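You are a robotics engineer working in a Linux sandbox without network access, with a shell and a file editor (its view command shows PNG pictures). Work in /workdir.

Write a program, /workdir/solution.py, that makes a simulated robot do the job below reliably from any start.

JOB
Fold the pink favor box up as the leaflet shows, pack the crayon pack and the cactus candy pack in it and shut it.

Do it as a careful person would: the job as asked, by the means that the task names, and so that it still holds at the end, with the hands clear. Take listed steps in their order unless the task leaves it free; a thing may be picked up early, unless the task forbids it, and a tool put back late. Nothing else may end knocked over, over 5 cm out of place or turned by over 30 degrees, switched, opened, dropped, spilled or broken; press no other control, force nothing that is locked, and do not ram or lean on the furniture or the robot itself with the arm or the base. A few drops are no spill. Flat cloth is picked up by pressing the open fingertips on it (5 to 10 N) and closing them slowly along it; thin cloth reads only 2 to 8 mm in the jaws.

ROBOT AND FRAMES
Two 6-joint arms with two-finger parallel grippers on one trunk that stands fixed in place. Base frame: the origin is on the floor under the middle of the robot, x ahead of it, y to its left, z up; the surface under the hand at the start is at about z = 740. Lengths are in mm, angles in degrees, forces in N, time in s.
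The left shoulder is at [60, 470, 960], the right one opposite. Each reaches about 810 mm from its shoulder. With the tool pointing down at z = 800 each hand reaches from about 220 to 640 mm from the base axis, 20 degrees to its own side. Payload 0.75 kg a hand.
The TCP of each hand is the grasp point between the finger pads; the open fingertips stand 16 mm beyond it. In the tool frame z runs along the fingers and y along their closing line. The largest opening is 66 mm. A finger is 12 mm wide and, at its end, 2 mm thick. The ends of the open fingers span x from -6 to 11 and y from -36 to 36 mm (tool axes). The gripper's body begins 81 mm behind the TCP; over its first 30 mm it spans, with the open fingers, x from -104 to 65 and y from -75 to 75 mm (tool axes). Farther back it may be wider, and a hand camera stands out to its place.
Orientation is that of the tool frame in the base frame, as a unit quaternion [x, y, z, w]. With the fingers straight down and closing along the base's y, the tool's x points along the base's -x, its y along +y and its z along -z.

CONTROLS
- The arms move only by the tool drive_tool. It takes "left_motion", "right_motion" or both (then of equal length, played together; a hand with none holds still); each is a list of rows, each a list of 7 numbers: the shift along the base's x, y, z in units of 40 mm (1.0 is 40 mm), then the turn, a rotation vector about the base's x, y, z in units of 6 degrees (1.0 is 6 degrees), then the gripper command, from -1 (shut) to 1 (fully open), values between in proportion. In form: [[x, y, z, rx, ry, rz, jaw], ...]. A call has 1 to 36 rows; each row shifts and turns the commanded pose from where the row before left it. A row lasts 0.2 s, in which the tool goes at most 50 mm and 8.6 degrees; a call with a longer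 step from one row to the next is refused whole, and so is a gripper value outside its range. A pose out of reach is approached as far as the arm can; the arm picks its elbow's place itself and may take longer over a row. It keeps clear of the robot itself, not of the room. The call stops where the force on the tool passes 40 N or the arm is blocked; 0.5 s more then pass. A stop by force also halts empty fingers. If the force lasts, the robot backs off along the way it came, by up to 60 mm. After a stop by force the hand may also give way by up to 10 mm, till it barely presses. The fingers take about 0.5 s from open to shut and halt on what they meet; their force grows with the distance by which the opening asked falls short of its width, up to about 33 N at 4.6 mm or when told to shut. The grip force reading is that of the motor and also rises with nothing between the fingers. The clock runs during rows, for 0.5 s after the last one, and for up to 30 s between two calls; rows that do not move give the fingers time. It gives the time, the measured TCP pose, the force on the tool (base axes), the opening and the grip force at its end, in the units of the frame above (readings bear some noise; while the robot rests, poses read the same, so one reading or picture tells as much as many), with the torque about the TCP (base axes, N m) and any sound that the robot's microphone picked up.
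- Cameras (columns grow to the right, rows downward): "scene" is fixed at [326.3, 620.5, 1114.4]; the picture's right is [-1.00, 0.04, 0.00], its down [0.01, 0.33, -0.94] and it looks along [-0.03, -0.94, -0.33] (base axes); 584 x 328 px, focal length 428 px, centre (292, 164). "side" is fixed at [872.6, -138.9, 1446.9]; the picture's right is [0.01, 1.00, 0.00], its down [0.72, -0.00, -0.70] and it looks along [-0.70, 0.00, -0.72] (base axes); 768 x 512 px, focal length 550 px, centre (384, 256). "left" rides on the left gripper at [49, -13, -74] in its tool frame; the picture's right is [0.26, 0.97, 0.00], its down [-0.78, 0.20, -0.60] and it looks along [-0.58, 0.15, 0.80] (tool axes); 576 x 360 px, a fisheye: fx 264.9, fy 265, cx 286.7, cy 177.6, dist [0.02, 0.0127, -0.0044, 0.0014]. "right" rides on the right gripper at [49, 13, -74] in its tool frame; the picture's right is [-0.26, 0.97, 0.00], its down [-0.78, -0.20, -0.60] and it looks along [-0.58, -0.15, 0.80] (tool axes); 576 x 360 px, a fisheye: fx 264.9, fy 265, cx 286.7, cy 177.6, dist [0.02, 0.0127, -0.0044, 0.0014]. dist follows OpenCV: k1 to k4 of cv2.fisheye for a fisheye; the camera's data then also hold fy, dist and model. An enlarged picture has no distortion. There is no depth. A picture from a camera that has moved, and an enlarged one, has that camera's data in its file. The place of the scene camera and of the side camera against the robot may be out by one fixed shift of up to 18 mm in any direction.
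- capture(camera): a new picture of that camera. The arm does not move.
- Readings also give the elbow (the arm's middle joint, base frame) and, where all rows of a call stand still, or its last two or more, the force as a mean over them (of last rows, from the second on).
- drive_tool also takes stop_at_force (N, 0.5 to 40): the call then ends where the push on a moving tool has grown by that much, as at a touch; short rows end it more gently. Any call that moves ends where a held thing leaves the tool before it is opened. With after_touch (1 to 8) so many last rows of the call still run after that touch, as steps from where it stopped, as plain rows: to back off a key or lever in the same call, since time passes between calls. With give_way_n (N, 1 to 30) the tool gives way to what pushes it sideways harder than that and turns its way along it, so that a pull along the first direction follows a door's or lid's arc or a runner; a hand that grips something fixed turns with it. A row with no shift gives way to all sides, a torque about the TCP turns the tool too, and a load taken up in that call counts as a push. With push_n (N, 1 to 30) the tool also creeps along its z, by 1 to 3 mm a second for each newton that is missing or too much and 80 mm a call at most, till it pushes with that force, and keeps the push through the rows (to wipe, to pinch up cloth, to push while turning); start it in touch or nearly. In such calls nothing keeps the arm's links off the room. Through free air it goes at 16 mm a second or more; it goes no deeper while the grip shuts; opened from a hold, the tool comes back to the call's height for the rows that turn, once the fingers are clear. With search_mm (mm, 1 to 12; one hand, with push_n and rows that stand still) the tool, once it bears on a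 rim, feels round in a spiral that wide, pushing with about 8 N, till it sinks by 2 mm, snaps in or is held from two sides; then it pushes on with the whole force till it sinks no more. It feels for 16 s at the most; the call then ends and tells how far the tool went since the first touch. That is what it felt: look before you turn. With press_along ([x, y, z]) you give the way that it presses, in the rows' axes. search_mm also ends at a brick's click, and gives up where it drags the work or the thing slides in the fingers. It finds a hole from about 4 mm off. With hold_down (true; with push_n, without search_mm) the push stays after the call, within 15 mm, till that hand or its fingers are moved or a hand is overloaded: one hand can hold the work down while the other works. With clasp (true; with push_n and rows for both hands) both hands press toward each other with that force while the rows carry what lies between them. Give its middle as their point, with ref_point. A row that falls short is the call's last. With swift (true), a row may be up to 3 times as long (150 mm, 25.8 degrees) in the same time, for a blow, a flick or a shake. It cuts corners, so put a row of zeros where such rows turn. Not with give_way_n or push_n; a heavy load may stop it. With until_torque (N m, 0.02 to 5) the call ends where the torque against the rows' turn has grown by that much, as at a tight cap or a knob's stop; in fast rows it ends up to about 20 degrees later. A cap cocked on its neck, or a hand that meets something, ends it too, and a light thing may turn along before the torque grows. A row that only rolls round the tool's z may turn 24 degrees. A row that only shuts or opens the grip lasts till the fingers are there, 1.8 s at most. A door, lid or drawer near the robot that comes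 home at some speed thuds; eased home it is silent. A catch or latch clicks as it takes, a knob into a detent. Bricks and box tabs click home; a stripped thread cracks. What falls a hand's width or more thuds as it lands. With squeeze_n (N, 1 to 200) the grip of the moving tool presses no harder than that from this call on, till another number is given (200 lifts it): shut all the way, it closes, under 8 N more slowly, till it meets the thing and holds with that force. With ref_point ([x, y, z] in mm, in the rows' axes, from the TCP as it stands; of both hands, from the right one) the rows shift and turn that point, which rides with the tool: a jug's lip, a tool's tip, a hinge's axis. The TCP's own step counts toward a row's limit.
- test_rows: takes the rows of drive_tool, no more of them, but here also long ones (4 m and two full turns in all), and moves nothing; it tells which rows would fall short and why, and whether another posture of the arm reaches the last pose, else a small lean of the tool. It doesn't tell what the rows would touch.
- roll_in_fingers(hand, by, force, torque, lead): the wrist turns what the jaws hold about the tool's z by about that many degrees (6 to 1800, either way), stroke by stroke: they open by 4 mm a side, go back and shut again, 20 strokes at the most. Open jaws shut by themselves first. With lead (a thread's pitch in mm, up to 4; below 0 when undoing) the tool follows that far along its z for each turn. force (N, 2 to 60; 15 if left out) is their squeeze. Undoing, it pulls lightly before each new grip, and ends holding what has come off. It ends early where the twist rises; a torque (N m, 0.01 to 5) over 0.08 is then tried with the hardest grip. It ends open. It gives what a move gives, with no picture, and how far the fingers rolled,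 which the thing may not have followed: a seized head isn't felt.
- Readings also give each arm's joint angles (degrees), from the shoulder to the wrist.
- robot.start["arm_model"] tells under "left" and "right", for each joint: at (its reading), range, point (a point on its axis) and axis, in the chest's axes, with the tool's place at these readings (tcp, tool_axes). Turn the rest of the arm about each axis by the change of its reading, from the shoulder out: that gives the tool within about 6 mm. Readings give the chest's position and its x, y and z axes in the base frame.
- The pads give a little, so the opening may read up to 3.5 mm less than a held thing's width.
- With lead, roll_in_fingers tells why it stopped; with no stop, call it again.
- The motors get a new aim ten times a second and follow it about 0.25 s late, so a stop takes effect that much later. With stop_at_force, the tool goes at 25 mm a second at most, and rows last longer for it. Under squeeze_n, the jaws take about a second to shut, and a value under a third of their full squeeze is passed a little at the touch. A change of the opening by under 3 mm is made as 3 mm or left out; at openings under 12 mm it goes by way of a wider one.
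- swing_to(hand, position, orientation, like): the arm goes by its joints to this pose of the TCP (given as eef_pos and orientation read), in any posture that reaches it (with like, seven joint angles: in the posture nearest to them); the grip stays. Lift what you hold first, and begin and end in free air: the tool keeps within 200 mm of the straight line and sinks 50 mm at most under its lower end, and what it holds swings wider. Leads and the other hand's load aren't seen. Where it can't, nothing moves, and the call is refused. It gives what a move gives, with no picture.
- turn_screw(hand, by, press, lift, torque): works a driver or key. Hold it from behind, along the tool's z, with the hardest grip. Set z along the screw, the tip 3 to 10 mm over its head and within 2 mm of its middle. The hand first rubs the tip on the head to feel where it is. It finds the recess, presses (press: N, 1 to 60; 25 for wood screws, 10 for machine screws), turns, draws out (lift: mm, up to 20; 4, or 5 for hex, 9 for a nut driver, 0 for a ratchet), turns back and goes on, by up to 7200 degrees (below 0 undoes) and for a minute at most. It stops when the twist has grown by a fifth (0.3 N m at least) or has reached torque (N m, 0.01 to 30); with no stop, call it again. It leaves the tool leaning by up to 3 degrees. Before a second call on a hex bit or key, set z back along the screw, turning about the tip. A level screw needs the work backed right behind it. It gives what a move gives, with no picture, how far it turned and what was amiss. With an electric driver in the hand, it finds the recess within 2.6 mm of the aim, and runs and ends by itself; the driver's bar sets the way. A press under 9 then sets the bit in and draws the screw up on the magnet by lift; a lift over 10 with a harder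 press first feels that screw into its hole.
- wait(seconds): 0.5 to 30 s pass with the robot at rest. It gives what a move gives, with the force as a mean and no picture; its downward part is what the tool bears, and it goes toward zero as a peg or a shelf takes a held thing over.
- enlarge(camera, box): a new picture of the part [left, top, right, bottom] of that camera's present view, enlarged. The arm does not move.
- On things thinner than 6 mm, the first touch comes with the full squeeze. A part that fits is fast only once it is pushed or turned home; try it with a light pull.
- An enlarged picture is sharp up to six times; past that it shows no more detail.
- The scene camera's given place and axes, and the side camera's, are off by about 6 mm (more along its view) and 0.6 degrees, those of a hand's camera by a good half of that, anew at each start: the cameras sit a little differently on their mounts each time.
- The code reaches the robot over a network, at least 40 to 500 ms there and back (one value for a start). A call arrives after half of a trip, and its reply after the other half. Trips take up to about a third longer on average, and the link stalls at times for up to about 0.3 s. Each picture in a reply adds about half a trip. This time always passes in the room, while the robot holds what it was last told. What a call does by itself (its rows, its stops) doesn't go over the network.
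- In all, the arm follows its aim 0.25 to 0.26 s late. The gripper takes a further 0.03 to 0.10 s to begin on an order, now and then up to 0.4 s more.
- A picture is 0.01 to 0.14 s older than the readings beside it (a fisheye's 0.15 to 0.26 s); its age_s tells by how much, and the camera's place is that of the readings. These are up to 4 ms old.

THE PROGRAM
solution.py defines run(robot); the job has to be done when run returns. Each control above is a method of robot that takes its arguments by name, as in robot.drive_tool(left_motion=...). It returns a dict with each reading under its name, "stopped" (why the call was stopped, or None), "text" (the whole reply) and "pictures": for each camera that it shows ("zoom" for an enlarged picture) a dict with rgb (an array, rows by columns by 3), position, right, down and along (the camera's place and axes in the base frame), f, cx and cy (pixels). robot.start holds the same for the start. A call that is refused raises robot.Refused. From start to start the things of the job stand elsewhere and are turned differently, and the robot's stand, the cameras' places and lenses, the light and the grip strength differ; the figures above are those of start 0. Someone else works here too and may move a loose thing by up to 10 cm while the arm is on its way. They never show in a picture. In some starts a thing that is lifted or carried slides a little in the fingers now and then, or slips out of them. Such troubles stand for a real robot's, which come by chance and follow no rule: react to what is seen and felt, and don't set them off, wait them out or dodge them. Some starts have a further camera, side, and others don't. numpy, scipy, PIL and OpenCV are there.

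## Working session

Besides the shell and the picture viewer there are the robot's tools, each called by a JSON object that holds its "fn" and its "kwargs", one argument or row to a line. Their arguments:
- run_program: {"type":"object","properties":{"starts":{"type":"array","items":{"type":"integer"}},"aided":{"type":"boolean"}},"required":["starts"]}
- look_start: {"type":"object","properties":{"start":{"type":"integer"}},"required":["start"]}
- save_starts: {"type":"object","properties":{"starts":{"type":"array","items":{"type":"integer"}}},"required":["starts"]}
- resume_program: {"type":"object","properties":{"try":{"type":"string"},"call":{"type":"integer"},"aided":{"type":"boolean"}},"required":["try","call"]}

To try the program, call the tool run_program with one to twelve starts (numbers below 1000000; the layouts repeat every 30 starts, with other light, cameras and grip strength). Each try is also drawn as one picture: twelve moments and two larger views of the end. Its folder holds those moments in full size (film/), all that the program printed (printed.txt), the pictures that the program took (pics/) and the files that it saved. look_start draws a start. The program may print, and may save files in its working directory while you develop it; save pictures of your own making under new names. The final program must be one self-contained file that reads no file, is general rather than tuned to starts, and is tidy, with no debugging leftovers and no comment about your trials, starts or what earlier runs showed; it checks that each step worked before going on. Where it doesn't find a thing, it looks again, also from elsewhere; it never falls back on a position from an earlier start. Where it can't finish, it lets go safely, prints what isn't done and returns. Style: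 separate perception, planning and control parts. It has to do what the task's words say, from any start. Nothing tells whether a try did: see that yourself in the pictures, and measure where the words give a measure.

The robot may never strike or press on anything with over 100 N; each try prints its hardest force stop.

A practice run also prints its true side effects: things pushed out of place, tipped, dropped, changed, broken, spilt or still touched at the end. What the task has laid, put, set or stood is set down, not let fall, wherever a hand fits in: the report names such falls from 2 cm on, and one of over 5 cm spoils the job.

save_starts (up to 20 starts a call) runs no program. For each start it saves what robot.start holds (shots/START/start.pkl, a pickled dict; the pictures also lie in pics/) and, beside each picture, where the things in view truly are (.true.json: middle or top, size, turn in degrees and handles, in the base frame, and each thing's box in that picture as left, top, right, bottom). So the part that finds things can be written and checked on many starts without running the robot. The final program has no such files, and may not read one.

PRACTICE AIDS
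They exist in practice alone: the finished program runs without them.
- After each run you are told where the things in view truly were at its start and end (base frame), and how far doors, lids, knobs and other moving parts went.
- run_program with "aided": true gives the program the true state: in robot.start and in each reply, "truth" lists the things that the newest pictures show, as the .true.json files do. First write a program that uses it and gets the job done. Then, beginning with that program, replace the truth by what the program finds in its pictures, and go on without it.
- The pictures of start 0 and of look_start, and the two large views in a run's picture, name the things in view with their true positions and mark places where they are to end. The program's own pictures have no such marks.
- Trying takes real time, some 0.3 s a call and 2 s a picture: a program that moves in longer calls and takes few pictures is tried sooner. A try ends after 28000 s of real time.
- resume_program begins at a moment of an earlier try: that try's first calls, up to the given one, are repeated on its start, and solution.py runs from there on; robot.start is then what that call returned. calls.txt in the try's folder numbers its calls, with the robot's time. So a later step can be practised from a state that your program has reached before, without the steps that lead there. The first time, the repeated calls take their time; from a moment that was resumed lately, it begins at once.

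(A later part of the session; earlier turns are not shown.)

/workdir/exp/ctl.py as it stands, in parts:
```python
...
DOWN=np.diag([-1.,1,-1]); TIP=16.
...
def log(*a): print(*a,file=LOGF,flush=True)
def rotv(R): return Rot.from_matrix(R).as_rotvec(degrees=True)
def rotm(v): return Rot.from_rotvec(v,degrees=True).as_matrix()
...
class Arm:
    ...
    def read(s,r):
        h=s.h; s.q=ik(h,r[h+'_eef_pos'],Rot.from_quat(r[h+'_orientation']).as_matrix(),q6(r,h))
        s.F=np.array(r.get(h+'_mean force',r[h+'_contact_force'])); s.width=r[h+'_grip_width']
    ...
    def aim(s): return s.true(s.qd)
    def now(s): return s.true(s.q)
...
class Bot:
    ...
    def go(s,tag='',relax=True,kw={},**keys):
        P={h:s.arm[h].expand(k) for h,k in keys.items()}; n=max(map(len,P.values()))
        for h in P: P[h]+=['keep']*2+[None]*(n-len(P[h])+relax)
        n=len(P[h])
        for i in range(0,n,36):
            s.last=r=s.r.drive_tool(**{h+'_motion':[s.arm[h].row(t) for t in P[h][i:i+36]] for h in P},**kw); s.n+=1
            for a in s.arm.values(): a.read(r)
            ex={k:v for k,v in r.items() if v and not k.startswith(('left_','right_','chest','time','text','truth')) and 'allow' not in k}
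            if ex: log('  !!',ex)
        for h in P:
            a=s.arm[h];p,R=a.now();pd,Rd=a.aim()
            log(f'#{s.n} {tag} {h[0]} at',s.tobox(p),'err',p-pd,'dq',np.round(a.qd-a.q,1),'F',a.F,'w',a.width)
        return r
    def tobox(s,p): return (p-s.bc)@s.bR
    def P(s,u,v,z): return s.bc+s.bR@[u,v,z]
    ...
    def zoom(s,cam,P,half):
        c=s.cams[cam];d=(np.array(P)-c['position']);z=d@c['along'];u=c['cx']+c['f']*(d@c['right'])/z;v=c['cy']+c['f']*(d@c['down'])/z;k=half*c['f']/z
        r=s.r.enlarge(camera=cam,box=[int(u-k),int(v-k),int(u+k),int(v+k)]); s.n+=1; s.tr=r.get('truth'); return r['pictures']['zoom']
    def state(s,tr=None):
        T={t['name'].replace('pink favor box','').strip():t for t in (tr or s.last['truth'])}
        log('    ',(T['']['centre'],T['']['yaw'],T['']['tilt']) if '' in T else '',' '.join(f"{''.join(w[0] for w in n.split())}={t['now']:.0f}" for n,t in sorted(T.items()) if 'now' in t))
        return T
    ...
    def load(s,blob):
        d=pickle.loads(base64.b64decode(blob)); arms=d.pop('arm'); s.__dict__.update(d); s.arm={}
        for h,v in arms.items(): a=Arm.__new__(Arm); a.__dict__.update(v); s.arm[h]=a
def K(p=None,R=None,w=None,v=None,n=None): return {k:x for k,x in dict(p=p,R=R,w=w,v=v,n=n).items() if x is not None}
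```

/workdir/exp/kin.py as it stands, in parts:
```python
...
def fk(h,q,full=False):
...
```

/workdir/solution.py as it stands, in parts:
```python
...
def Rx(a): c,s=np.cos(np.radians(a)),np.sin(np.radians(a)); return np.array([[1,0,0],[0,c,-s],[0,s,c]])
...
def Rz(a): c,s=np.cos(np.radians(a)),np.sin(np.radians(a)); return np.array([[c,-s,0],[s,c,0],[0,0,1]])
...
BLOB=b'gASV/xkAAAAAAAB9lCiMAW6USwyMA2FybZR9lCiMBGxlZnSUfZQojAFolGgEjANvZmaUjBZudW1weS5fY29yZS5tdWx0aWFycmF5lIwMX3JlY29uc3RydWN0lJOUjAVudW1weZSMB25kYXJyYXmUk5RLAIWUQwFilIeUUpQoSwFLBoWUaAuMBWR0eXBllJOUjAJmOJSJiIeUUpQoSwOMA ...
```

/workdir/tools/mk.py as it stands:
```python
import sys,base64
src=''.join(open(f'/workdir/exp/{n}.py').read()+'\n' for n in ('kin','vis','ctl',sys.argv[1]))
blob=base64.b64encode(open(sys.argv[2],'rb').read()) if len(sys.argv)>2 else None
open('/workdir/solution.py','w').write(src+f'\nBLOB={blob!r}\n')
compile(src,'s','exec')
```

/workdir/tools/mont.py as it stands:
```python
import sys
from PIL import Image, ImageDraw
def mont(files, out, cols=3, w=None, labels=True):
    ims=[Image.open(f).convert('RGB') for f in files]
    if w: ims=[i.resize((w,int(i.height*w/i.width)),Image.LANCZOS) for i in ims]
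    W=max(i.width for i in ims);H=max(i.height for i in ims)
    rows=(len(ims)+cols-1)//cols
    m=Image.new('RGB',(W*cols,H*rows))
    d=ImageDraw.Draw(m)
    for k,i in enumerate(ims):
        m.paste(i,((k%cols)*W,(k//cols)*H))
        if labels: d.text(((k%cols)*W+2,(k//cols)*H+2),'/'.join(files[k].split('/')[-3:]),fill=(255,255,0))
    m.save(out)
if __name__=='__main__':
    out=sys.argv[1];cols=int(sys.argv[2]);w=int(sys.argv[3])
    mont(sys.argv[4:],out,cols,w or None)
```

View /workdir/tmp/m.png

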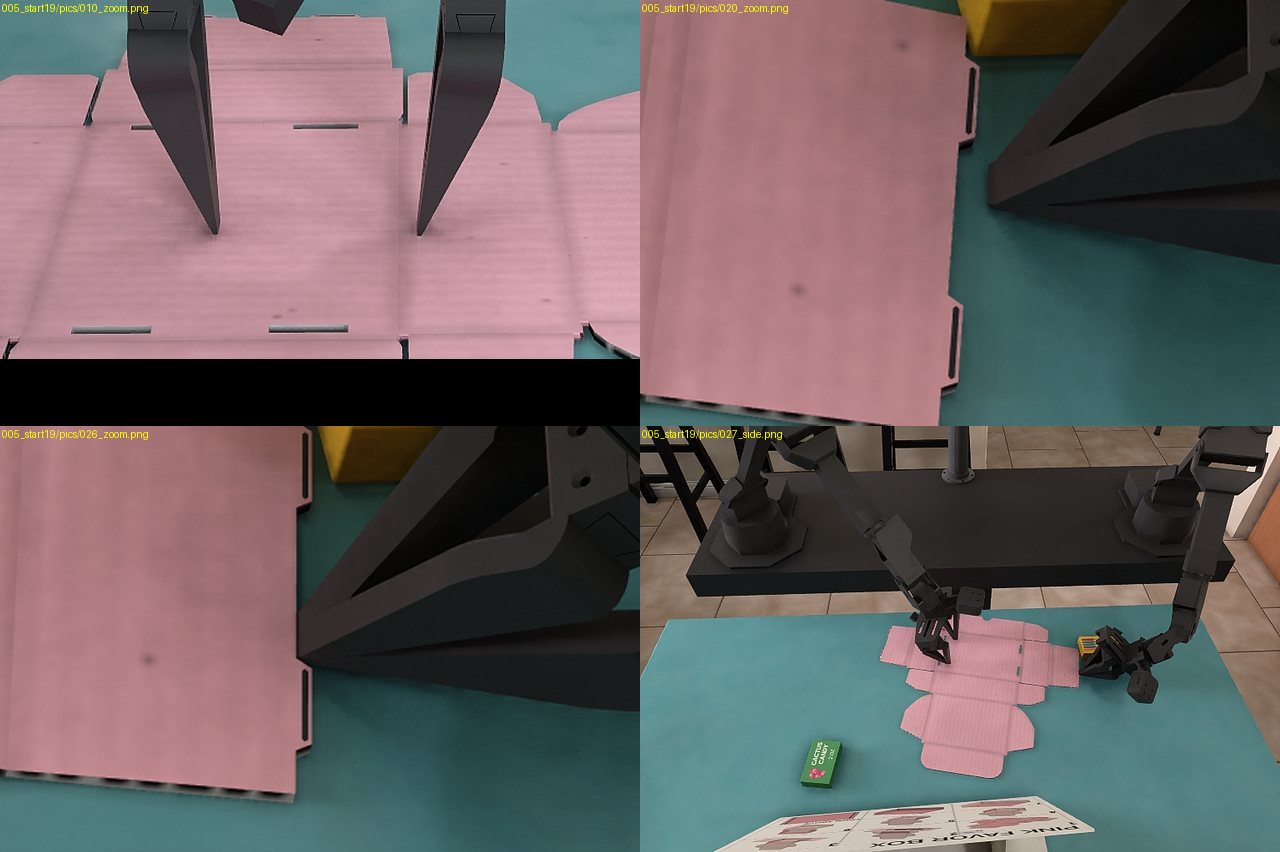

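```bash
cd /workdir
cat > exp/e4.py <<'EOF'
def rebox(b):
    T=b.state(); b.bc=np.array(T['']['centre'][:2]+[740.]);b.bR=Rz(T['']['yaw']+90)
def run(robot):
    b=Bot(robot); b.load(BLOB)
    A=b.P(0,-200,120)
    for i in range(5):
        b.go('rep',right=[K(A+[40*i-60,-100+13*i,90],Rz(37*i-50)@Rx(7*i)@DOWN),K(A+[20,20,30],Rz(5)@Rx(5)@DOWN),K(A,DOWN)])
    b.go('hold',left=[K(b.P(0,20,60),b.bR@Rx(-20)@Rz(-90)@DOWN,66),K(b.P(0,20,-12),v=40)])
    b.zoom('side',b.P(0,-120,0),110)
    for tilt,push in ((15,3),(15,9),(35,3),(35,9),(55,3),(55,9)):
        b.go('',right=[K(n=1)]); rebox(b)
        log('TEST',tilt,push)
        R=b.bR@Rx(tilt)@DOWN; o=R[:,1]*33
        b.go('down',right=[K(b.P(0,-220,30)+o,R,66),K(b.P(0,-220,-8)+o,v=40)])
        b.go('in',right=[K(b.P(0,-202.5+push,-8)+o,v=20)],relax=False); b.state()
        b.go('up',right=[K(b.P(0,-202.5+push,10)+o,v=20)]); b.state()
        if push==9: b.zoom('side',b.P(0,-160,0),70)
        b.go('out',right=[K(b.P(0,-225,10)+o,v=40)]); b.state()
        if push==9: b.zoom('side',b.P(0,-120,0),110)
EOF
python3 tools/mk.py e4 runs/005_start19/flat.pkl
```

```text
(no output)
```

{"fn": "resume_program", "kwargs": {
  "try": "005_start19",
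  "call": 12,
  "aided": true
}}

```text
start 19: the program ran to its end; ended at 118 s after 43 calls; force stops 1, the hardest at 40 N; side effects: favor box is still touched; picture: runs/006_start19/film.png
truly, at the start (base frame, mm): pink favor box middle [346.0, -62.0, 741.0], turned -110.0 degrees; crayon pack middle [344.0, 274.0, 749.0], turned 87.0 degrees; pink favor box inside top [349.0, -63.0, 743.0], turned -110.0 degrees; cactus candy pack middle [588.0, -273.0, 750.0], turned 172.0 degrees; pink favor box left inner wall middle [408.0, 104.0, 741.0], turned to 0.0 degrees (shut 90.0, open 0.0); pink favor box left wall top middle [397.0, 76.0, 741.0], turned to 0.0 degrees (shut 90.0, open 0.0); pink favor box left outer wall middle [386.0, 47.0, 741.0], turned to -0.0 degrees (shut 90.0, open 0.0); pink favor box left front ear middle [307.0, 70.0, 741.0], turned to -0.0 degrees (shut 90.0, open 0.0); pink favor box left back ear middle [462.0, 12.0, 741.0], turned to 0.0 degrees (shut 90.0, open 0.0); pink favor box right outer wall middle [305.0, -170.0, 741.0], turned to -0.0 degrees (shut 90.0, open 0.0); pink favor box right wall top middle [294.0, -199.0, 741.0], turned to 0.0 degrees (shut 90.0, open 0.0); pink favor box right back ear middle [385.0, -194.0, 741.0], turned to 0.0 degrees (shut 90.0, open 0.0); pink favor box right inner wall middle [284.0, -228.0, 741.0], turned to 0.0 degrees (shut 90.0, open 0.0); pink favor box right front ear middle [230.0, -136.0, 741.0], turned to -0.0 degrees (shut 90.0, open 0.0); pink favor box back wall middle [425.0, -91.0, 741.0], turned to -0.0 degrees (shut 90.0, open 0.0); pink favor box front wall middle [267.0, -32.0, 741.0], turned to 0.0 degrees (shut 90.0, open 0.0)
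truly, at the end (base frame, mm): pink favor box middle [353.0, 8.0, 741.0], turned -105.0 degrees; crayon pack middle [344.0, 274.0, 749.0], turned 87.0 degrees; pink favor box inside top [357.0, 7.0, 743.0], turned -105.0 degrees; cactus candy pack middle [588.0, -273.0, 750.0], turned 172.0 degrees; pink favor box front wall middle [272.0, 30.0, 742.0], turned to 0.0 degrees (shut 90.0, open 0.0); pink favor box left outer wall middle [384.0, 120.0, 742.0], turned to 0.0 degrees (shut 90.0, open 0.0); pink favor box right inner wall middle [306.0, -163.0, 742.0], turned to 0.0 degrees (shut 90.0, open 0.0); pink favor box back wall middle [434.0, -14.0, 742.0], turned to 0.0 degrees (shut 90.0, open 0.0); pink favor box left front ear middle [302.0, 136.0, 742.0], turned to 0.0 degrees (shut 90.0, open 0.0); pink favor box right wall top middle [314.0, -134.0, 741.0], turned to 0.0 degrees (shut 90.0, open 0.0); pink favor box left wall top middle [392.0, 150.0, 742.0], turned to -0.0 degrees (shut 90.0, open 0.0); pink favor box left back ear middle [462.0, 92.0, 742.0], turned to 0.0 degrees (shut 90.0, open 0.0); pink favor box right outer wall middle [322.0, -104.0, 741.0], turned to -0.0 degrees (shut 90.0, open 0.0); pink favor box left inner wall middle [400.0, 179.0, 742.0], turned to -0.0 degrees (shut 90.0, open 0.0); pink favor box right front ear middle [244.0, -76.0, 742.0], turned to 0.0 degrees (shut 90.0, open 0.0); pink favor box right back ear middle [404.0, -120.0, 742.0], turned to 0.2 degrees (shut 90.0, open 0.0)
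truly, parts that move: pink favor box left inner wall turns from 90 (shut) to 0 (open) degrees: 0 at the start, 0 to 0 on the way, -0 at the end; pink favor box left wall top turns from 90 (shut) to 0 (open) degrees: 0 at the start, 0 to 0 on the way, -0 at the end; pink favor box left outer wall turns from 90 (shut) to 0 (open) degrees: -0 at the start, -0 to 0.1 on the way, 0 at the end; pink favor box left front ear turns from 90 (shut) to 0 (open) degrees: -0 at the start, -0 to -0 on the way, 0 at the end; pink favor box left back ear turns from 90 (shut) to 0 (open) degrees: 0 at the start, 0 to 0 on the way, 0 at the end; pink favor box right outer wall turns from 90 (shut) to 0 (open) degrees: -0 at the start, -0 to -0 on the way, -0 at the end; pink favor box right wall top turns from 90 (shut) to 0 (open) degrees: 0 at the start, 0 to 0 on the way, 0 at the end; pink favor box right back ear turns from 90 (shut) to 0 (open) degrees: 0 at the start, 0 to 0.2 on the way, 0.2 at the end
```

```bash
cd /workdir; cat $(ls -d runs/*|tail -1)/log.txt | grep -v '^#[0-9]*  r'
```

```text
#13 rep r at [  -1.1 -202.1  118.6] err [-1.6 -1.7 -1.5] dq [-0.   0.1 -0.5  0.   0.2 -0.1] F [ 2.8  2.4 -1.4] w 66.1
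#14 rep r at [  -1.9 -204.9  119.7] err [-3.1 -4.2 -0.3] dq [ 0.1  0.5 -0.9 -0.1 -0.1 -0. ] F [ 0.2  0.3 -1.5] w 66.1
#15 rep r at [  -2.7 -203.6  119.9] err [-3.5 -2.8 -0.1] dq [-0.1  0.4 -0.6 -0.2 -0.3  0.1] F [-2.1 -2.4 -2.5] w 66.1
#16 rep r at [  -0.4 -201.6  120.8] err [-0.8 -1.4  0.8] dq [-0.   0.3 -0.2  0.2 -0.2 -0.2] F [-0.4 -1.3 -1.5] w 66.1
#17 rep r at [  -1.2 -202.8  118.7] err [-1.9 -2.4 -1.3] dq [-0.1  0.2 -0.6  0.1  0.1 -0.3] F [5.  5.3 0.1] w 66.1
#18 hold l at [ 0.1 18.4 -0.2] err [-0.3 -1.6 11.8] dq [ 0.4  1.   0.5 -1.1 -2.2  1. ] F [ 2.  -2.2 11.3] w 65.5
     ([353.0, 8.0, 741.0], -105.0, 0) bw=0 fw=0 lbe=0 lfe=0 liw=-0 low=0 lwt=-0 rbe=0 rfe=0 riw=0 row=0 rwt=0
TEST 15 3
#21 down r at [  -2.2 -191.4    6.3] err [-3.  -2.6  5.7] dq [-0.2  1.4 -0.9  1.  -0.4 -1.4] F [-2.3 -4.8 16.5] w 66.1
  !! {'stopped': 'stopped in row 4 (right hand): the force on the tool passed its limit at 40 N (the readings are from after the stop); the commanded pose is now the measured one', 'stops so far': '1, the hardest at 40 N', 'stopped in row 4 (right hand)': 'the force on the tool passed its limit at 40 N (the readings are from after the stop); the commanded pose is now the measured one'}
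#22 in r at [  -1.9 -190.     5.8] err [ -7.6 -21.2   5.3] dq [ 1.4  3.  -4.2 -1.   0.2  1.9] F [1.4 3.5 5.2] w 66.1
     ([353.0, 8.0, 741.0], -105.0, 0) bw=0 fw=0 lbe=0 lfe=0 liw=-0 low=0 lwt=-0 rbe=0 rfe=0 riw=0 row=0 rwt=0
  !! {'stops so far': '1, the hardest at 40 N'}
#23 up r at [   0.2 -189.8   29.1] err [ -5.5 -21.5  10.5] dq [ 1.6  4.  -4.4 -0.5  0.1  1.9] F [ 3.4  2.  -0.1] w 66.1
     ([353.0, 8.0, 741.0], -105.0, 0) bw=0 fw=0 lbe=0 lfe=0 liw=-0 low=0 lwt=-0 rbe=0 rfe=0 riw=0 row=0 rwt=0
  !! {'stops so far': '1, the hardest at 40 N'}
#24 out r at [   0.3 -216.7   28.9] err [ -5.8 -22.9  10.4] dq [ 2.1  4.1 -4.3 -0.7 -0.4  2.2] F [ 3.2  0.2 -1.7] w 66.1
     ([353.0, 8.0, 741.0], -105.0, 0) bw=0 fw=0 lbe=0 lfe=0 liw=-0 low=0 lwt=-0 rbe=0 rfe=0 riw=0 row=0 rwt=0
  !! {'stops so far': '1, the hardest at 40 N'}
     ([353.0, 8.0, 741.0], -105.0, 0) bw=0 fw=0 lbe=0 lfe=0 liw=-0 low=0 lwt=-0 rbe=0 rfe=0 riw=0 row=0 rwt=0
TEST 15 9
  !! {'stops so far': '1, the hardest at 40 N'}
#26 down r at [   0.5 -212.3    9.9] err [ -5.8 -23.5   9.3] dq [ 2.   3.9 -4.7 -1.1  0.4  2.7] F [ 2.5  2.2 -2.3] w 66.1
  !! {'stops so far': '1, the hardest at 40 N'}
#27 in r at [  -1.  -186.4    8.6] err [ -7.4 -23.7   8. ] dq [ 1.5  3.7 -4.7 -0.1  0.2  1.2] F [-5.6 -7.   2.9] w 66.1
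     ([353.0, 8.0, 741.0], -105.0, 0) bw=0 fw=0 lbe=0 lfe=0 liw=-0 low=0 lwt=-0 rbe=0 rfe=0 riw=0 row=0 rwt=0
  !! {'stops so far': '1, the hardest at 40 N'}
#28 up r at [  -0.8 -184.    28.2] err [ -6.6 -21.4   9.7] dq [ 1.6  4.  -4.7 -1.4  0.4  2.6] F [ 2.3  3.2 -1.4] w 66.1
     ([353.0, 8.0, 741.0], -105.0, 0) bw=0 fw=0 lbe=0 lfe=0 liw=-0 low=0 lwt=-0 rbe=0 rfe=0 riw=0 row=0 rwt=0
  !! {'stops so far': '1, the hardest at 40 N'}
#30 out r at [  -0.5 -217.2   28.9] err [ -6.7 -23.1  10.4] dq [ 2.1  4.3 -4.7 -1.4  0.   3. ] F [ 0.  -0.2 -0.8] w 66.1
     ([353.0, 8.0, 741.0], -105.0, 0) bw=0 fw=0 lbe=0 lfe=0 liw=-0 low=0 lwt=-0 rbe=0 rfe=0 riw=0 row=0 rwt=0
  !! {'stops so far': '1, the hardest at 40 N'}
     ([353.0, 8.0, 741.0], -105.0, 0) bw=0 fw=0 lbe=0 lfe=0 liw=-0 low=0 lwt=-0 rbe=0 rfe=0 riw=0 row=0 rwt=0
TEST 35 3
  !! {'stops so far': '1, the hardest at 40 N'}
#33 down r at [  -0.2 -216.2   20.7] err [ -6.2 -22.4   9.8] dq [ 2.9  3.7 -4.   3.3 -0.8 -0.9] F [ 3.3  2.5 -2.7] w 66.1
  !! {'stops so far': '1, the hardest at 40 N'}
#34 in r at [  -0.9 -196.7   20. ] err [ -7.1 -23.2   9.1] dq [ 2.5  3.7 -4.5  1.3 -0.9  0.6] F [-5.3 -5.7  3.7] w 66.1
     ([353.0, 8.0, 741.0], -105.0, 0) bw=0 fw=0 lbe=0 lfe=0 liw=-0 low=0 lwt=-0 rbe=0 rfe=0 riw=0 row=0 rwt=0
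  !! {'stops so far': '1, the hardest at 40 N'}
#35 up r at [   0.1 -196.5   38.4] err [ -6.1 -23.3   9.4] dq [ 2.6  4.  -4.2  2.5 -0.7 -0.6] F [-0.6 -1.6 -1. ] w 66.1
     ([353.0, 8.0, 741.0], -105.0, 0) bw=0 fw=0 lbe=0 lfe=0 liw=-0 low=0 lwt=-0 rbe=0 rfe=0 riw=0 row=0 rwt=0
  !! {'stops so far': '1, the hardest at 40 N'}
#36 out r at [   0.4 -222.6   39.7] err [ -6.  -23.9  10.7] dq [ 3.2  4.3 -4.   5.1 -0.8 -2.8] F [-4.2 -1.6  0.6] w 66.1
     ([353.0, 8.0, 741.0], -105.0, 0) bw=0 fw=0 lbe=0 lfe=0 liw=-0 low=0 lwt=-0 rbe=0 rfe=0 riw=0 row=0 rwt=0
  !! {'stops so far': '1, the hardest at 40 N'}
     ([353.0, 8.0, 741.0], -105.0, 0) bw=0 fw=0 lbe=0 lfe=0 liw=-0 low=0 lwt=-0 rbe=0 rfe=0 riw=0 row=0 rwt=0
TEST 35 9
  !! {'stops so far': '1, the hardest at 40 N'}
#38 down r at [  -1.4 -218.1   19.5] err [ -7.8 -23.9   8.5] dq [ 2.8  3.8 -4.2  3.4 -0.5 -1.2] F [-1.4 -0.1 -3.6] w 66.1
  !! {'stops so far': '1, the hardest at 40 N'}
#39 in r at [   0.3 -190.7   19. ] err [ -6.  -23.5   8.1] dq [ 2.4  3.5 -4.5  0.4 -0.7  1.4] F [-5.1 -5.3  3.6] w 66.1
     ([353.0, 8.0, 741.0], -105.0, 0) bw=0 fw=0 lbe=0 lfe=0 liw=-0 low=0 lwt=-0 rbe=0 rfe=0 riw=0 row=0 rwt=0
  !! {'stops so far': '1, the hardest at 40 N'}
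#40 up r at [  -0.9 -190.4   38.8] err [ -7.1 -22.9   9.9] dq [ 2.4  4.1 -4.3  2.5 -0.8 -0.6] F [ 0.   0.9 -2.2] w 66.1
     ([353.0, 8.0, 741.0], -105.0, 0) bw=0 fw=0 lbe=0 lfe=0 liw=-0 low=0 lwt=-0 rbe=0 rfe=0 riw=0 row=-0 rwt=0
  !! {'stops so far': '1, the hardest at 40 N'}
#42 out r at [   0.6 -221.1   41.1] err [ -5.4 -22.5  12.2] dq [ 3.1  4.4 -4.   3.9 -0.9 -1.4] F [ 0.2  1.4 -0.6] w 66.1
     ([353.0, 8.0, 741.0], -105.0, 0) bw=0 fw=0 lbe=0 lfe=0 liw=-0 low=0 lwt=-0 rbe=0 rfe=0 riw=0 row=-0 rwt=0
  !! {'stops so far': '1, the hardest at 40 N'}
     ([353.0, 8.0, 741.0], -105.0, 0) bw=0 fw=0 lbe=0 lfe=0 liw=-0 low=0 lwt=-0 rbe=0 rfe=0 riw=0 row=-0 rwt=0
TEST 55 3
  !! {'stops so far': '1, the hardest at 40 N'}
#45 down r at [  -1.4 -223.7   29.1] err [ -7.2 -21.5  10.1] dq [ 4.   3.  -3.9  3.3 -0.7  0.1] F [-1.8 -0.1 -4.2] w 66.1
  !! {'stops so far': '1, the hardest at 40 N'}
#46 in r at [   0.2 -203.9   28. ] err [ -5.8 -22.6   8.9] dq [ 3.7  2.9 -4.   2.7 -0.8  0.2] F [-4.4 -4.2  5.9] w 66.1
     ([353.0, 8.0, 741.0], -105.0, 0) bw=0 fw=0 lbe=0 lfe=0 liw=-0 low=0 lwt=-0 rbe=0 rfe=0 riw=0 row=-0 rwt=0
  !! {'stops so far': '1, the hardest at 40 N'}
#47 up r at [   0.6 -203.4   47.9] err [ -5.3 -22.2  10.8] dq [ 3.7  3.6 -3.9  3.3 -0.4 -0.7] F [ 0.7  0.4 -1.7] w 66.1
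     ([353.0, 8.0, 741.0], -105.0, 0) bw=0 fw=0 lbe=0 lfe=0 liw=-0 low=0 lwt=-0 rbe=0 rfe=0 riw=0 row=-0 rwt=0
  !! {'stops so far': '1, the hardest at 40 N'}
#48 out r at [   0.5 -228.6   48.7] err [ -5.4 -21.9  11.7] dq [ 4.2  3.7 -3.7  3.8 -0.3 -0.7] F [-0.5 -2.4 -2. ] w 66.1
     ([353.0, 8.0, 741.0], -105.0, 0) bw=0 fw=0 lbe=0 lfe=0 liw=-0 low=0 lwt=-0 rbe=0 rfe=0 riw=0 row=-0 rwt=0
  !! {'stops so far': '1, the hardest at 40 N'}
     ([353.0, 8.0, 741.0], -105.0, 0) bw=0 fw=0 lbe=0 lfe=0 liw=-0 low=0 lwt=-0 rbe=0 rfe=0 riw=0 row=-0 rwt=0
TEST 55 9
  !! {'stops so far': '1, the hardest at 40 N'}
#50 down r at [  -0.2 -225.2   29.2] err [ -6.4 -23.2  10.2] dq [ 4.4  3.  -4.   3.6 -0.7 -0. ] F [ 1. -1. -5.] w 66.1
  !! {'stops so far': '1, the hardest at 40 N'}
#51 in r at [  -0.3 -199.6   26.9] err [ -6.7 -24.2   7.8] dq [ 3.7  2.6 -4.3  2.5 -1.2  0.7] F [-4.5 -6.1  7. ] w 65.8
     ([353.0, 8.0, 741.0], -105.0, 0) bw=0 fw=0 lbe=0 lfe=0 liw=-0 low=0 lwt=-0 rbe=0 rfe=0 riw=0 row=-0 rwt=0
  !! {'stops so far': '1, the hardest at 40 N'}
#52 up r at [   2.3 -196.7   49.1] err [ -3.5 -22.   12. ] dq [ 3.6  3.6 -4.   2.4 -0.9  0.2] F [ 2.5 -0.8  0.4] w 66.1
     ([353.0, 8.0, 741.0], -105.0, 0) bw=0 fw=0 lbe=0 lfe=0 liw=-0 low=0 lwt=-0 rbe=0 rfe=0 riw=0 row=-0 rwt=0
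  !! {'stops so far': '1, the hardest at 40 N'}
#54 out r at [   0.3 -226.8   52.4] err [ -5.1 -20.1  15.3] dq [ 4.1  4.3 -3.8  4.  -0.5 -0.6] F [-0.4  0.9  6.4] w 66.1
     ([353.0, 8.0, 741.0], -105.0, 0) bw=0 fw=0 lbe=0 lfe=0 liw=-0 low=0 lwt=-0 rbe=0 rfe=0 riw=0 row=-0 rwt=0
```

```bash
cd /workdir
python3 - <<'EOF'
s=open('/workdir/exp/ctl.py').read()
s=s.replace("""'text','truth')) and 'allow' not in k}
            if ex: log('  !!',ex)
""","""'text','truth','stops so','stopped in')) and 'allow' not in k}
            if ex: log('  !!',ex)
            if r['stopped'] or any('reach' in k for k in ex):
                for h in P:
                    a=s.arm[h]; a.cp,a.cR=fk(h,a.q); a.qd=a.q.copy(); a.dir*=0
                break
""")
s=s.replace("""        for h in P:
            a=s.arm[h];p,R=a.now();pd,Rd=a.aim()
            log(f'#{s.n} {tag} {h[0]} at',s.tobox(p),'err',p-pd,'dq',np.round(a.qd-a.q,1),'F',a.F,'w',a.width)""","""        for h in P:
            a=s.arm[h];p,R=a.now();pd,Rd=a.aim()
            if tag: log(f'#{s.n} {tag} {h[0]}',f3(s.tobox(p)),'e',f3((p-pd)@s.bR),'F',f3(a.F@s.bR),'w',a.width)""")
s=s.replace("def rotv(R)","def f3(v): return ','.join(f'{x:.0f}' for x in v)\ndef rotv(R)")
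s=s.replace("""log('    ',(T['']['centre'],T['']['yaw'],T['']['tilt']) if '' in T else ''""","""log('    ',f3([*T['']['centre'],T['']['yaw']+90,T['']['tilt']]) if '' in T else ''""").replace("if 'now' in t))","if abs(t.get('now',0))>.6))")
open('/workdir/exp/ctl.py','w').write(s)
EOF
cat > exp/e4.py <<'EOF'
def rebox(b):
    T=b.state(); b.bc=np.array(T['']['centre'][:2]+[740.]);b.bR=Rz(T['']['yaw']+90)
def run(robot):
    b=Bot(robot); b.load(BLOB)
    b.go('',right=[K(b.P(0,-200,120),DOWN)])
    b.go('hold',left=[K(b.P(0,20,60),b.bR@Rx(-20)@Rz(-90)@DOWN,66),K(b.P(0,20,-12),v=40)])
    b.zoom('side',b.P(0,-120,0),110)
    Z=np.array([0,0,1.])
    for mode,tilt,push in (('f',20,6),('f',40,6),('f',55,6),('c',20,14),('c',40,14),('c',55,14)):
        b.go('',right=[K(n=1)]); rebox(b); V=b.bR[:,1]
        log('TEST',mode,tilt,push)
        R=b.bR@Rx(tilt)@DOWN; o=R[:,1]*33
        b.go('down',right=[K(b.P(0,-210,25)+o,R,66),K(b.P(0,-210,-5)+o,v=30)])
        p=b.arm['right'].now()[0]
        if mode=='f':
            b.go('in',right=[K(p,n=1),K(p+V*(7.5+push),v=20)],relax=False); b.state()
            b.zoom('side',b.P(0,-200,0),25)
            b.go('up',right=[K(p+V*(7.5+push)+12*Z,v=20)]); b.state()
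        else:
            h=b.arm['left'].aim()[0]
            b.go('in',left=[K(h-V*(7.5+push),v=20)],relax=False); b.state()
            b.zoom('side',b.P(0,-200,0),25)
            b.go('up',right=[K(p+V*3+12*Z,v=20)]); b.state()
        b.go('',right=[K(p-V*20+12*Z,v=40)])
        if mode=='c': b.go('',left=[K(h,v=20)])
EOF
python3 tools/mk.py e4 runs/005_start19/flat.pkl
```

```text
(no output)
```

{"fn": "resume_program", "kwargs": {
  "try": "005_start19",
  "call": 12,
  "aided": true
}}

```text
start 19: the program ran to its end; ended at 102 s after 42 calls; force stops 0; side effects: favor box is still touched; picture: runs/007_start19/film.png
truly, at the start (base frame, mm): pink favor box middle [346.0, -62.0, 741.0], turned -110.0 degrees; crayon pack middle [344.0, 274.0, 749.0], turned 87.0 degrees; pink favor box inside top [349.0, -63.0, 743.0], turned -110.0 degrees; cactus candy pack middle [588.0, -273.0, 750.0], turned 172.0 degrees; pink favor box left inner wall middle [408.0, 104.0, 741.0], turned to 0.0 degrees (shut 90.0, open 0.0); pink favor box left wall top middle [397.0, 76.0, 741.0], turned to 0.0 degrees (shut 90.0, open 0.0); pink favor box left outer wall middle [386.0, 47.0, 741.0], turned to -0.0 degrees (shut 90.0, open 0.0); pink favor box left front ear middle [307.0, 70.0, 741.0], turned to -0.0 degrees (shut 90.0, open 0.0); pink favor box left back ear middle [462.0, 12.0, 741.0], turned to 0.0 degrees (shut 90.0, open 0.0); pink favor box right outer wall middle [305.0, -170.0, 741.0], turned to -0.0 degrees (shut 90.0, open 0.0); pink favor box right wall top middle [294.0, -199.0, 741.0], turned to 0.0 degrees (shut 90.0, open 0.0); pink favor box right back ear middle [385.0, -194.0, 741.0], turned to 0.0 degrees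 (shut 90.0, open 0.0); pink favor box right inner wall middle [284.0, -228.0, 741.0], turned to 0.0 degrees (shut 90.0, open 0.0); pink favor box right front ear middle [230.0, -136.0, 741.0], turned to -0.0 degrees (shut 90.0, open 0.0); pink favor box back wall middle [425.0, -91.0, 741.0], turned to -0.0 degrees (shut 90.0, open 0.0); pink favor box front wall middle [267.0, -32.0, 741.0], turned to 0.0 degrees (shut 90.0, open 0.0)
truly, at the end (base frame, mm): pink favor box middle [353.0, -2.0, 741.0], turned -106.0 degrees; crayon pack middle [344.0, 274.0, 749.0], turned 87.0 degrees; pink favor box inside top [357.0, -3.0, 743.0], turned -106.0 degrees; cactus candy pack middle [588.0, -273.0, 750.0], turned 172.0 degrees; pink favor box right inner wall middle [305.0, -173.0, 742.0], turned to 0.0 degrees (shut 90.0, open 0.0); pink favor box left outer wall middle [384.0, 110.0, 742.0], turned to 0.0 degrees (shut 90.0, open 0.0); pink favor box front wall middle [272.0, 20.0, 742.0], turned to 0.0 degrees (shut 90.0, open 0.0); pink favor box right wall top middle [313.0, -144.0, 742.0], turned to 0.0 degrees (shut 90.0, open 0.0); pink favor box back wall middle [434.0, -25.0, 741.0], turned to -0.0 degrees (shut 90.0, open 0.0); pink favor box left front ear middle [303.0, 126.0, 742.0], turned to 0.0 degrees (shut 90.0, open 0.0); pink favor box left wall top middle [392.0, 139.0, 742.0], turned to -0.0 degrees (shut 90.0, open 0.0); pink favor box left back ear middle [462.0, 81.0, 742.0], turned to 0.0 degrees (shut 90.0, open 0.0); pink favor box right outer wall middle [322.0, -114.0, 742.0], turned to 0.1 degrees (shut 90.0, open 0.0); pink favor box left inner wall middle [400.0, 169.0, 742.0], turned to -0.0 degrees (shut 90.0, open 0.0); pink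 favor box right front ear middle [244.0, -86.0, 742.0], turned to 0.0 degrees (shut 90.0, open 0.0); pink favor box right back ear middle [403.0, -130.0, 742.0], turned to 0.2 degrees (shut 90.0, open 0.0)
truly, parts that move: pink favor box left inner wall turns from 90 (shut) to 0 (open) degrees: 0 at the start, 0 to 0 on the way, -0 at the end; pink favor box left wall top turns from 90 (shut) to 0 (open) degrees: 0 at the start, 0 to 0 on the way, -0 at the end; pink favor box left outer wall turns from 90 (shut) to 0 (open) degrees: -0 at the start, -0 to -0 on the way, 0 at the end; pink favor box left front ear turns from 90 (shut) to 0 (open) degrees: -0 at the start, -0 to -0 on the way, 0 at the end; pink favor box left back ear turns from 90 (shut) to 0 (open) degrees: 0 at the start, 0 to 0 on the way, 0 at the end; pink favor box right outer wall turns from 90 (shut) to 0 (open) degrees: -0 at the start, -0 to 0.1 on the way, 0.1 at the end; pink favor box right wall top turns from 90 (shut) to 0 (open) degrees: 0 at the start, 0 to 0 on the way, 0 at the end; pink favor box right back ear turns from 90 (shut) to 0 (open) degrees: 0 at the start, 0 to 0.2 on the way, 0.2 at the end
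```

```bash
cd /workdir; d=$(ls -d runs/*|tail -1); cat $d/log.txt; python3 tools/mont.py tmp/m.png 3 480 $(ls $d/pics/*_zoom.png | tail -6)
```

```text
#14 hold l 1,18,-0 e 1,-2,12 F 3,-0,12 w 65.5
     353,8,741,-15,0 
TEST f 20 6
#17 down r -2,-184,9 e -2,-5,3 F -1,-2,2 w 66.1
#18 in r -3,-177,9 e -1,-6,-0 F -4,-14,11 w 66.1
     353,8,741,-15,0 
#20 up r -5,-174,21 e -3,-4,-0 F -0,2,-0 w 66.1
     353,8,741,-15,0 
     353,8,741,-15,0 
TEST f 40 6
#23 down r 1,-187,21 e 1,-2,5 F 1,1,2 w 65.0
#24 in r -2,-178,22 e -2,-5,0 F -4,-6,4 w 66.1
     353,8,741,-15,0 
#26 up r -2,-177,35 e -3,-4,1 F -2,-1,-1 w 66.1
     353,8,741,-15,0 
     353,8,741,-15,0 
TEST f 55 6
#29 down r -2,-193,27 e -2,-2,5 F -1,-2,2 w 65.5
#30 in r -5,-183,28 e -3,-4,1 F -3,-5,6 w 66.1
     353,8,741,-15,0 
#32 up r -3,-182,41 e -1,-2,2 F 1,1,-2 w 66.1
     353,8,741,-15,0 
     353,8,741,-15,0 
TEST c 20 14
#35 down r -5,-184,10 e -5,-5,4 F -3,-5,4 w 66.1
#36 in l 1,7,-1 e 7,4,11 F -9,12,17 w 65.8
     356,-9,741,-15,0 
#38 up r -7,-184,23 e -2,-3,1 F 1,3,-1 w 66.1
     356,-9,741,-15,0 
     352,2,741,-15,0 
TEST c 40 14
#42 down r -2,-187,22 e -2,-2,5 F -2,-5,9 w 65.8
#43 in l -1,13,-1 e 6,4,11 F -9,11,16 w 65.8
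     355,-10,741,-15,0 
#45 up r -5,-187,36 e -3,-3,3 F -0,0,-1 w 66.1
     355,-11,741,-15,0 
     352,1,741,-16,0 
TEST c 55 14
#49 down r -1,-194,27 e -1,-3,5 F -2,-8,5 w 65.0
#50 in l -2,14,-1 e 6,4,11 F -9,11,16 w 65.8
     356,-13,741,-15,0 
#52 up r -3,-194,43 e -1,-3,4 F 2,1,0 w 66.1
     356,-13,741,-15,0 
```

View /workdir/tmp/m.png

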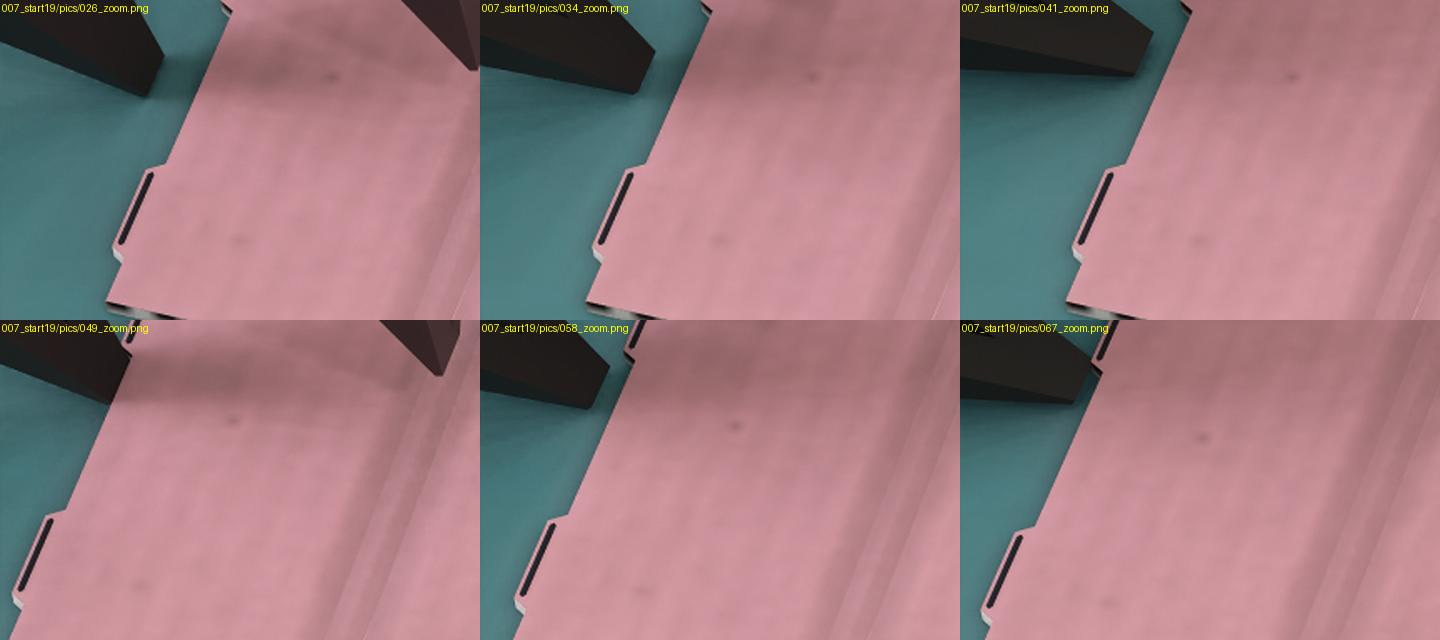

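```bash
cd /workdir; sed -i "s/for mode,tilt,push in .*/for mode,tilt,push in (('f',20,18),('f',40,18),('f',55,18),('c',20,26),('c',40,26),('c',55,26)):/" exp/e4.py; python3 tools/mk.py e4 runs/005_start19/flat.pkl
```

```text
(no output)
```

{"fn": "resume_program", "kwargs": {
  "try": "005_start19",
  "call": 12,
  "aided": true
}}

```text
start 19: the program ran to its end; ended at 108 s after 42 calls; force stops 0; side effects: favor box is still touched; picture: runs/008_start19/film.png
truly, at the start (base frame, mm): pink favor box middle [346.0, -62.0, 741.0], turned -110.0 degrees; crayon pack middle [344.0, 274.0, 749.0], turned 87.0 degrees; pink favor box inside top [349.0, -63.0, 743.0], turned -110.0 degrees; cactus candy pack middle [588.0, -273.0, 750.0], turned 172.0 degrees; pink favor box left inner wall middle [408.0, 104.0, 741.0], turned to 0.0 degrees (shut 90.0, open 0.0); pink favor box left wall top middle [397.0, 76.0, 741.0], turned to 0.0 degrees (shut 90.0, open 0.0); pink favor box left outer wall middle [386.0, 47.0, 741.0], turned to -0.0 degrees (shut 90.0, open 0.0); pink favor box left front ear middle [307.0, 70.0, 741.0], turned to -0.0 degrees (shut 90.0, open 0.0); pink favor box left back ear middle [462.0, 12.0, 741.0], turned to 0.0 degrees (shut 90.0, open 0.0); pink favor box right outer wall middle [305.0, -170.0, 741.0], turned to -0.0 degrees (shut 90.0, open 0.0); pink favor box right wall top middle [294.0, -199.0, 741.0], turned to 0.0 degrees (shut 90.0, open 0.0); pink favor box right back ear middle [385.0, -194.0, 741.0], turned to 0.0 degrees (shut 90.0, open 0.0); pink favor box right inner wall middle [284.0, -228.0, 741.0], turned to 0.0 degrees (shut 90.0, open 0.0); pink favor box right front ear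 middle [230.0, -136.0, 741.0], turned to -0.0 degrees (shut 90.0, open 0.0); pink favor box back wall middle [425.0, -91.0, 741.0], turned to -0.0 degrees (shut 90.0, open 0.0); pink favor box front wall middle [267.0, -32.0, 741.0], turned to 0.0 degrees (shut 90.0, open 0.0)
truly, at the end (base frame, mm): pink favor box middle [351.0, 5.0, 741.0], turned -108.0 degrees; crayon pack middle [344.0, 274.0, 749.0], turned 87.0 degrees; pink favor box inside top [355.0, 4.0, 743.0], turned -108.0 degrees; cactus candy pack middle [588.0, -273.0, 750.0], turned 172.0 degrees; pink favor box right inner wall middle [295.0, -163.0, 742.0], turned to 1.0 degrees (shut 90.0, open 0.0); pink favor box front wall middle [272.0, 32.0, 742.0], turned to 0.0 degrees (shut 90.0, open 0.0); pink favor box left outer wall middle [388.0, 115.0, 742.0], turned to 0.0 degrees (shut 90.0, open 0.0); pink favor box back wall middle [431.0, -21.0, 741.0], turned to -0.0 degrees (shut 90.0, open 0.0); pink favor box right wall top middle [305.0, -134.0, 742.0], turned to 0.9 degrees (shut 90.0, open 0.0); pink favor box left front ear middle [307.0, 135.0, 742.0], turned to 0.0 degrees (shut 90.0, open 0.0); pink favor box left wall top middle [397.0, 145.0, 742.0], turned to -0.0 degrees (shut 90.0, open 0.0); pink favor box left back ear middle [464.0, 83.0, 742.0], turned to 0.1 degrees (shut 90.0, open 0.0); pink favor box right outer wall middle [315.0, -105.0, 741.0], turned to 0.0 degrees (shut 90.0, open 0.0); pink favor box left inner wall middle [407.0, 173.0, 742.0], turned to -0.0 degrees (shut 90.0, open 0.0); pink favor box right back ear middle [395.0, -125.0, 742.0], turned to 0.2 degrees (shut 90.0, open 0.0); pink favor box right front ear middle [238.0, -73.0, 742.0],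 turned to 0.0 degrees (shut 90.0, open 0.0)
truly, parts that move: pink favor box left inner wall turns from 90 (shut) to 0 (open) degrees: 0 at the start, 0 to 0 on the way, -0 at the end; pink favor box left wall top turns from 90 (shut) to 0 (open) degrees: 0 at the start, 0 to 0 on the way, -0 at the end; pink favor box left outer wall turns from 90 (shut) to 0 (open) degrees: -0 at the start, -0 to -0 on the way, 0 at the end; pink favor box left front ear turns from 90 (shut) to 0 (open) degrees: -0 at the start, -0 to -0 on the way, 0 at the end; pink favor box left back ear turns from 90 (shut) to 0 (open) degrees: 0 at the start, 0 to 0.1 on the way, 0.1 at the end; pink favor box right outer wall turns from 90 (shut) to 0 (open) degrees: -0 at the start, -0 to 6.9 on the way, 0 at the end; pink favor box right wall top turns from 90 (shut) to 0 (open) degrees: 0 at the start, 0 to 3.7 on the way, 0.9 at the end; pink favor box right back ear turns from 90 (shut) to 0 (open) degrees: 0 at the start, 0 to 0.2 on the way, 0.2 at the end
```

```bash
cd /workdir; d=$(ls -d runs/*|tail -1); cat $d/log.txt; python3 tools/mont.py tmp/m.png 3 400 $(ls $d/pics/*_zoom.png | tail -6)
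```

```text
#14 hold l 0,19,-0 e 0,-1,12 F -7,5,11 w 65.8
     352,8,741,-15,0 
TEST f 20 18
#17 down r -2,-183,9 e -2,-4,3 F -1,-9,9 w 66.1
#18 in r -4,-166,9 e -2,-8,-1 F -4,-17,15 w 66.1
     353,9,741,-15,0 
#20 up r -4,-165,18 e -2,-8,-3 F 3,1,0 w 66.1
     353,9,741,-15,0 riw=1 row=3 rwt=2
     353,9,741,-15,0 riw=1 rwt=1
TEST f 40 18
#23 down r -0,-187,21 e -0,-3,5 F -1,-0,1 w 65.2
#24 in r -2,-167,21 e -2,-5,0 F -3,-9,5 w 66.1
     354,9,741,-15,0 riw=1 row=1 rwt=1
#26 up r -0,-165,35 e 0,-3,2 F 2,2,-1 w 66.1
     354,9,741,-15,0 riw=3 row=6 rwt=3
     354,9,741,-15,0 riw=1 rwt=1
TEST f 55 18
#29 down r -2,-194,27 e -2,-3,5 F -2,-5,3 w 65.5
#30 in r -4,-173,28 e -2,-5,0 F -3,-8,7 w 66.1
     354,9,741,-15,0 riw=1 row=2 rwt=1
#32 up r -4,-172,39 e -2,-4,0 F 1,-2,-3 w 66.1
     354,9,741,-15,0 riw=2 row=6 rwt=3
     354,9,741,-15,0 riw=1 rwt=1
TEST c 20 26
#35 down r -4,-185,9 e -4,-6,3 F 0,1,-3 w 66.1
#36 in l 3,-2,-1 e 10,8,11 F -9,14,17 w 65.8
     356,-9,741,-15,0 riw=1 rwt=1
#38 up r -6,-186,22 e -2,-4,0 F 2,3,-2 w 66.1
     355,-11,741,-15,0 riw=1 row=1 rwt=1
     350,10,741,-16,0 riw=1 rwt=1
TEST c 40 26
#42 down r -1,-187,21 e -1,-2,5 F -2,-1,3 w 65.5
#43 in l 3,-5,-1 e 7,5,11 F -9,12,16 w 65.8
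     353,-13,741,-16,0 riw=1 row=2 rwt=1
#45 up r -3,-187,36 e -1,-3,3 F 2,1,-1 w 66.1
     352,-14,741,-16,0 riw=3 row=7 rwt=4
     351,8,741,-17,0 riw=1 rwt=1
TEST c 55 26
#49 down r -2,-194,27 e -2,-3,5 F -0,-6,3 w 65.2
#50 in l 2,-3,-1 e 7,5,11 F -9,12,17 w 65.8
     353,-15,741,-17,0 riw=1 row=2 rwt=1
#52 up r -4,-195,42 e -2,-4,3 F -1,-1,-1 w 66.1
     353,-16,741,-17,0 riw=3 row=7 rwt=3
```

View /workdir/tmp/m.png

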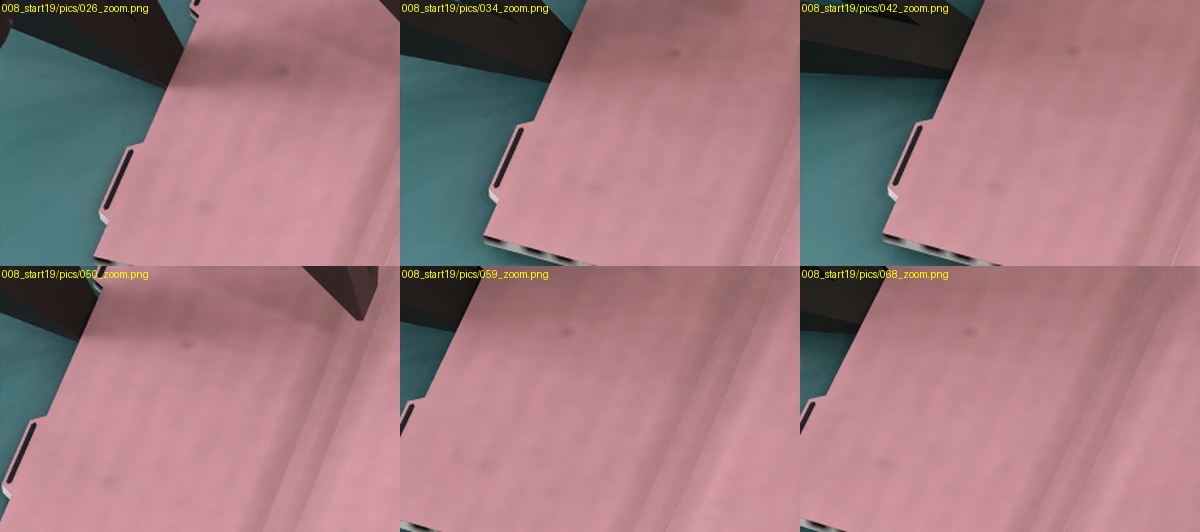

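```bash
cd /workdir
cat > exp/e5.py <<'EOF'
def rebox(b):
    T=b.state(); b.bc=np.array(T['']['centre'][:2]+[740.]);b.bR=Rz(T['']['yaw']+90)
def run(robot):
    b=Bot(robot); b.load(BLOB)
    b.go('',right=[K(b.P(0,-200,120),DOWN)])
    b.go('hold',left=[K(b.P(55,40,60),b.bR@Rx(-25)@Rz(-90)@DOWN,66),K(b.P(55,40,-14),v=40)])
    b.zoom('side',b.P(0,-120,0),110)
    b.go('',right=[K(n=1)]); rebox(b); V=b.bR[:,1]
    R=b.bR@Rx(45)@DOWN; o=R[:,1]*33+V*5
    def arc(u,hv,r,a): return b.P(u,hv-r*np.cos(np.radians(a))-3*np.sin(np.radians(a)),r*np.sin(np.radians(a))-2*np.cos(np.radians(a)))+o
    for u,ev,hv,rr in ((80,-137,-85,35),(0,-202.5,-88.3,40)):
        b.go('down',right=[K(b.P(u,ev-8,90)+o,R,66),K(b.P(u,ev-8,20)+o),K(b.P(u,ev-8,-5)+o,v=30)])
        p=b.arm['right'].now()[0]
        b.go('in',right=[K(p,n=1),K(p+V*24,v=20)],relax=False); b.state()
        for th in (30,60,90,120,150,170):
            b.go('',right=[K(arc(u,hv,rr,a),v=60) for a in range(10,th+1,10)]); log(th); b.state()
            b.go('',right=[K(arc(u,hv,rr,a),v=100) for a in range(th-20,9,-20)]); b.state()
            if th in (120,170):
                b.last=robot.wait(seconds=10); b.n+=1; b.state()
        b.zoom('side',b.P(0,-90,0),90)
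        b.go('',right=[K(b.P(u,-200,20)+o)])
EOF
python3 tools/mk.py e5 runs/005_start19/flat.pkl
```

```text
(no output)
```

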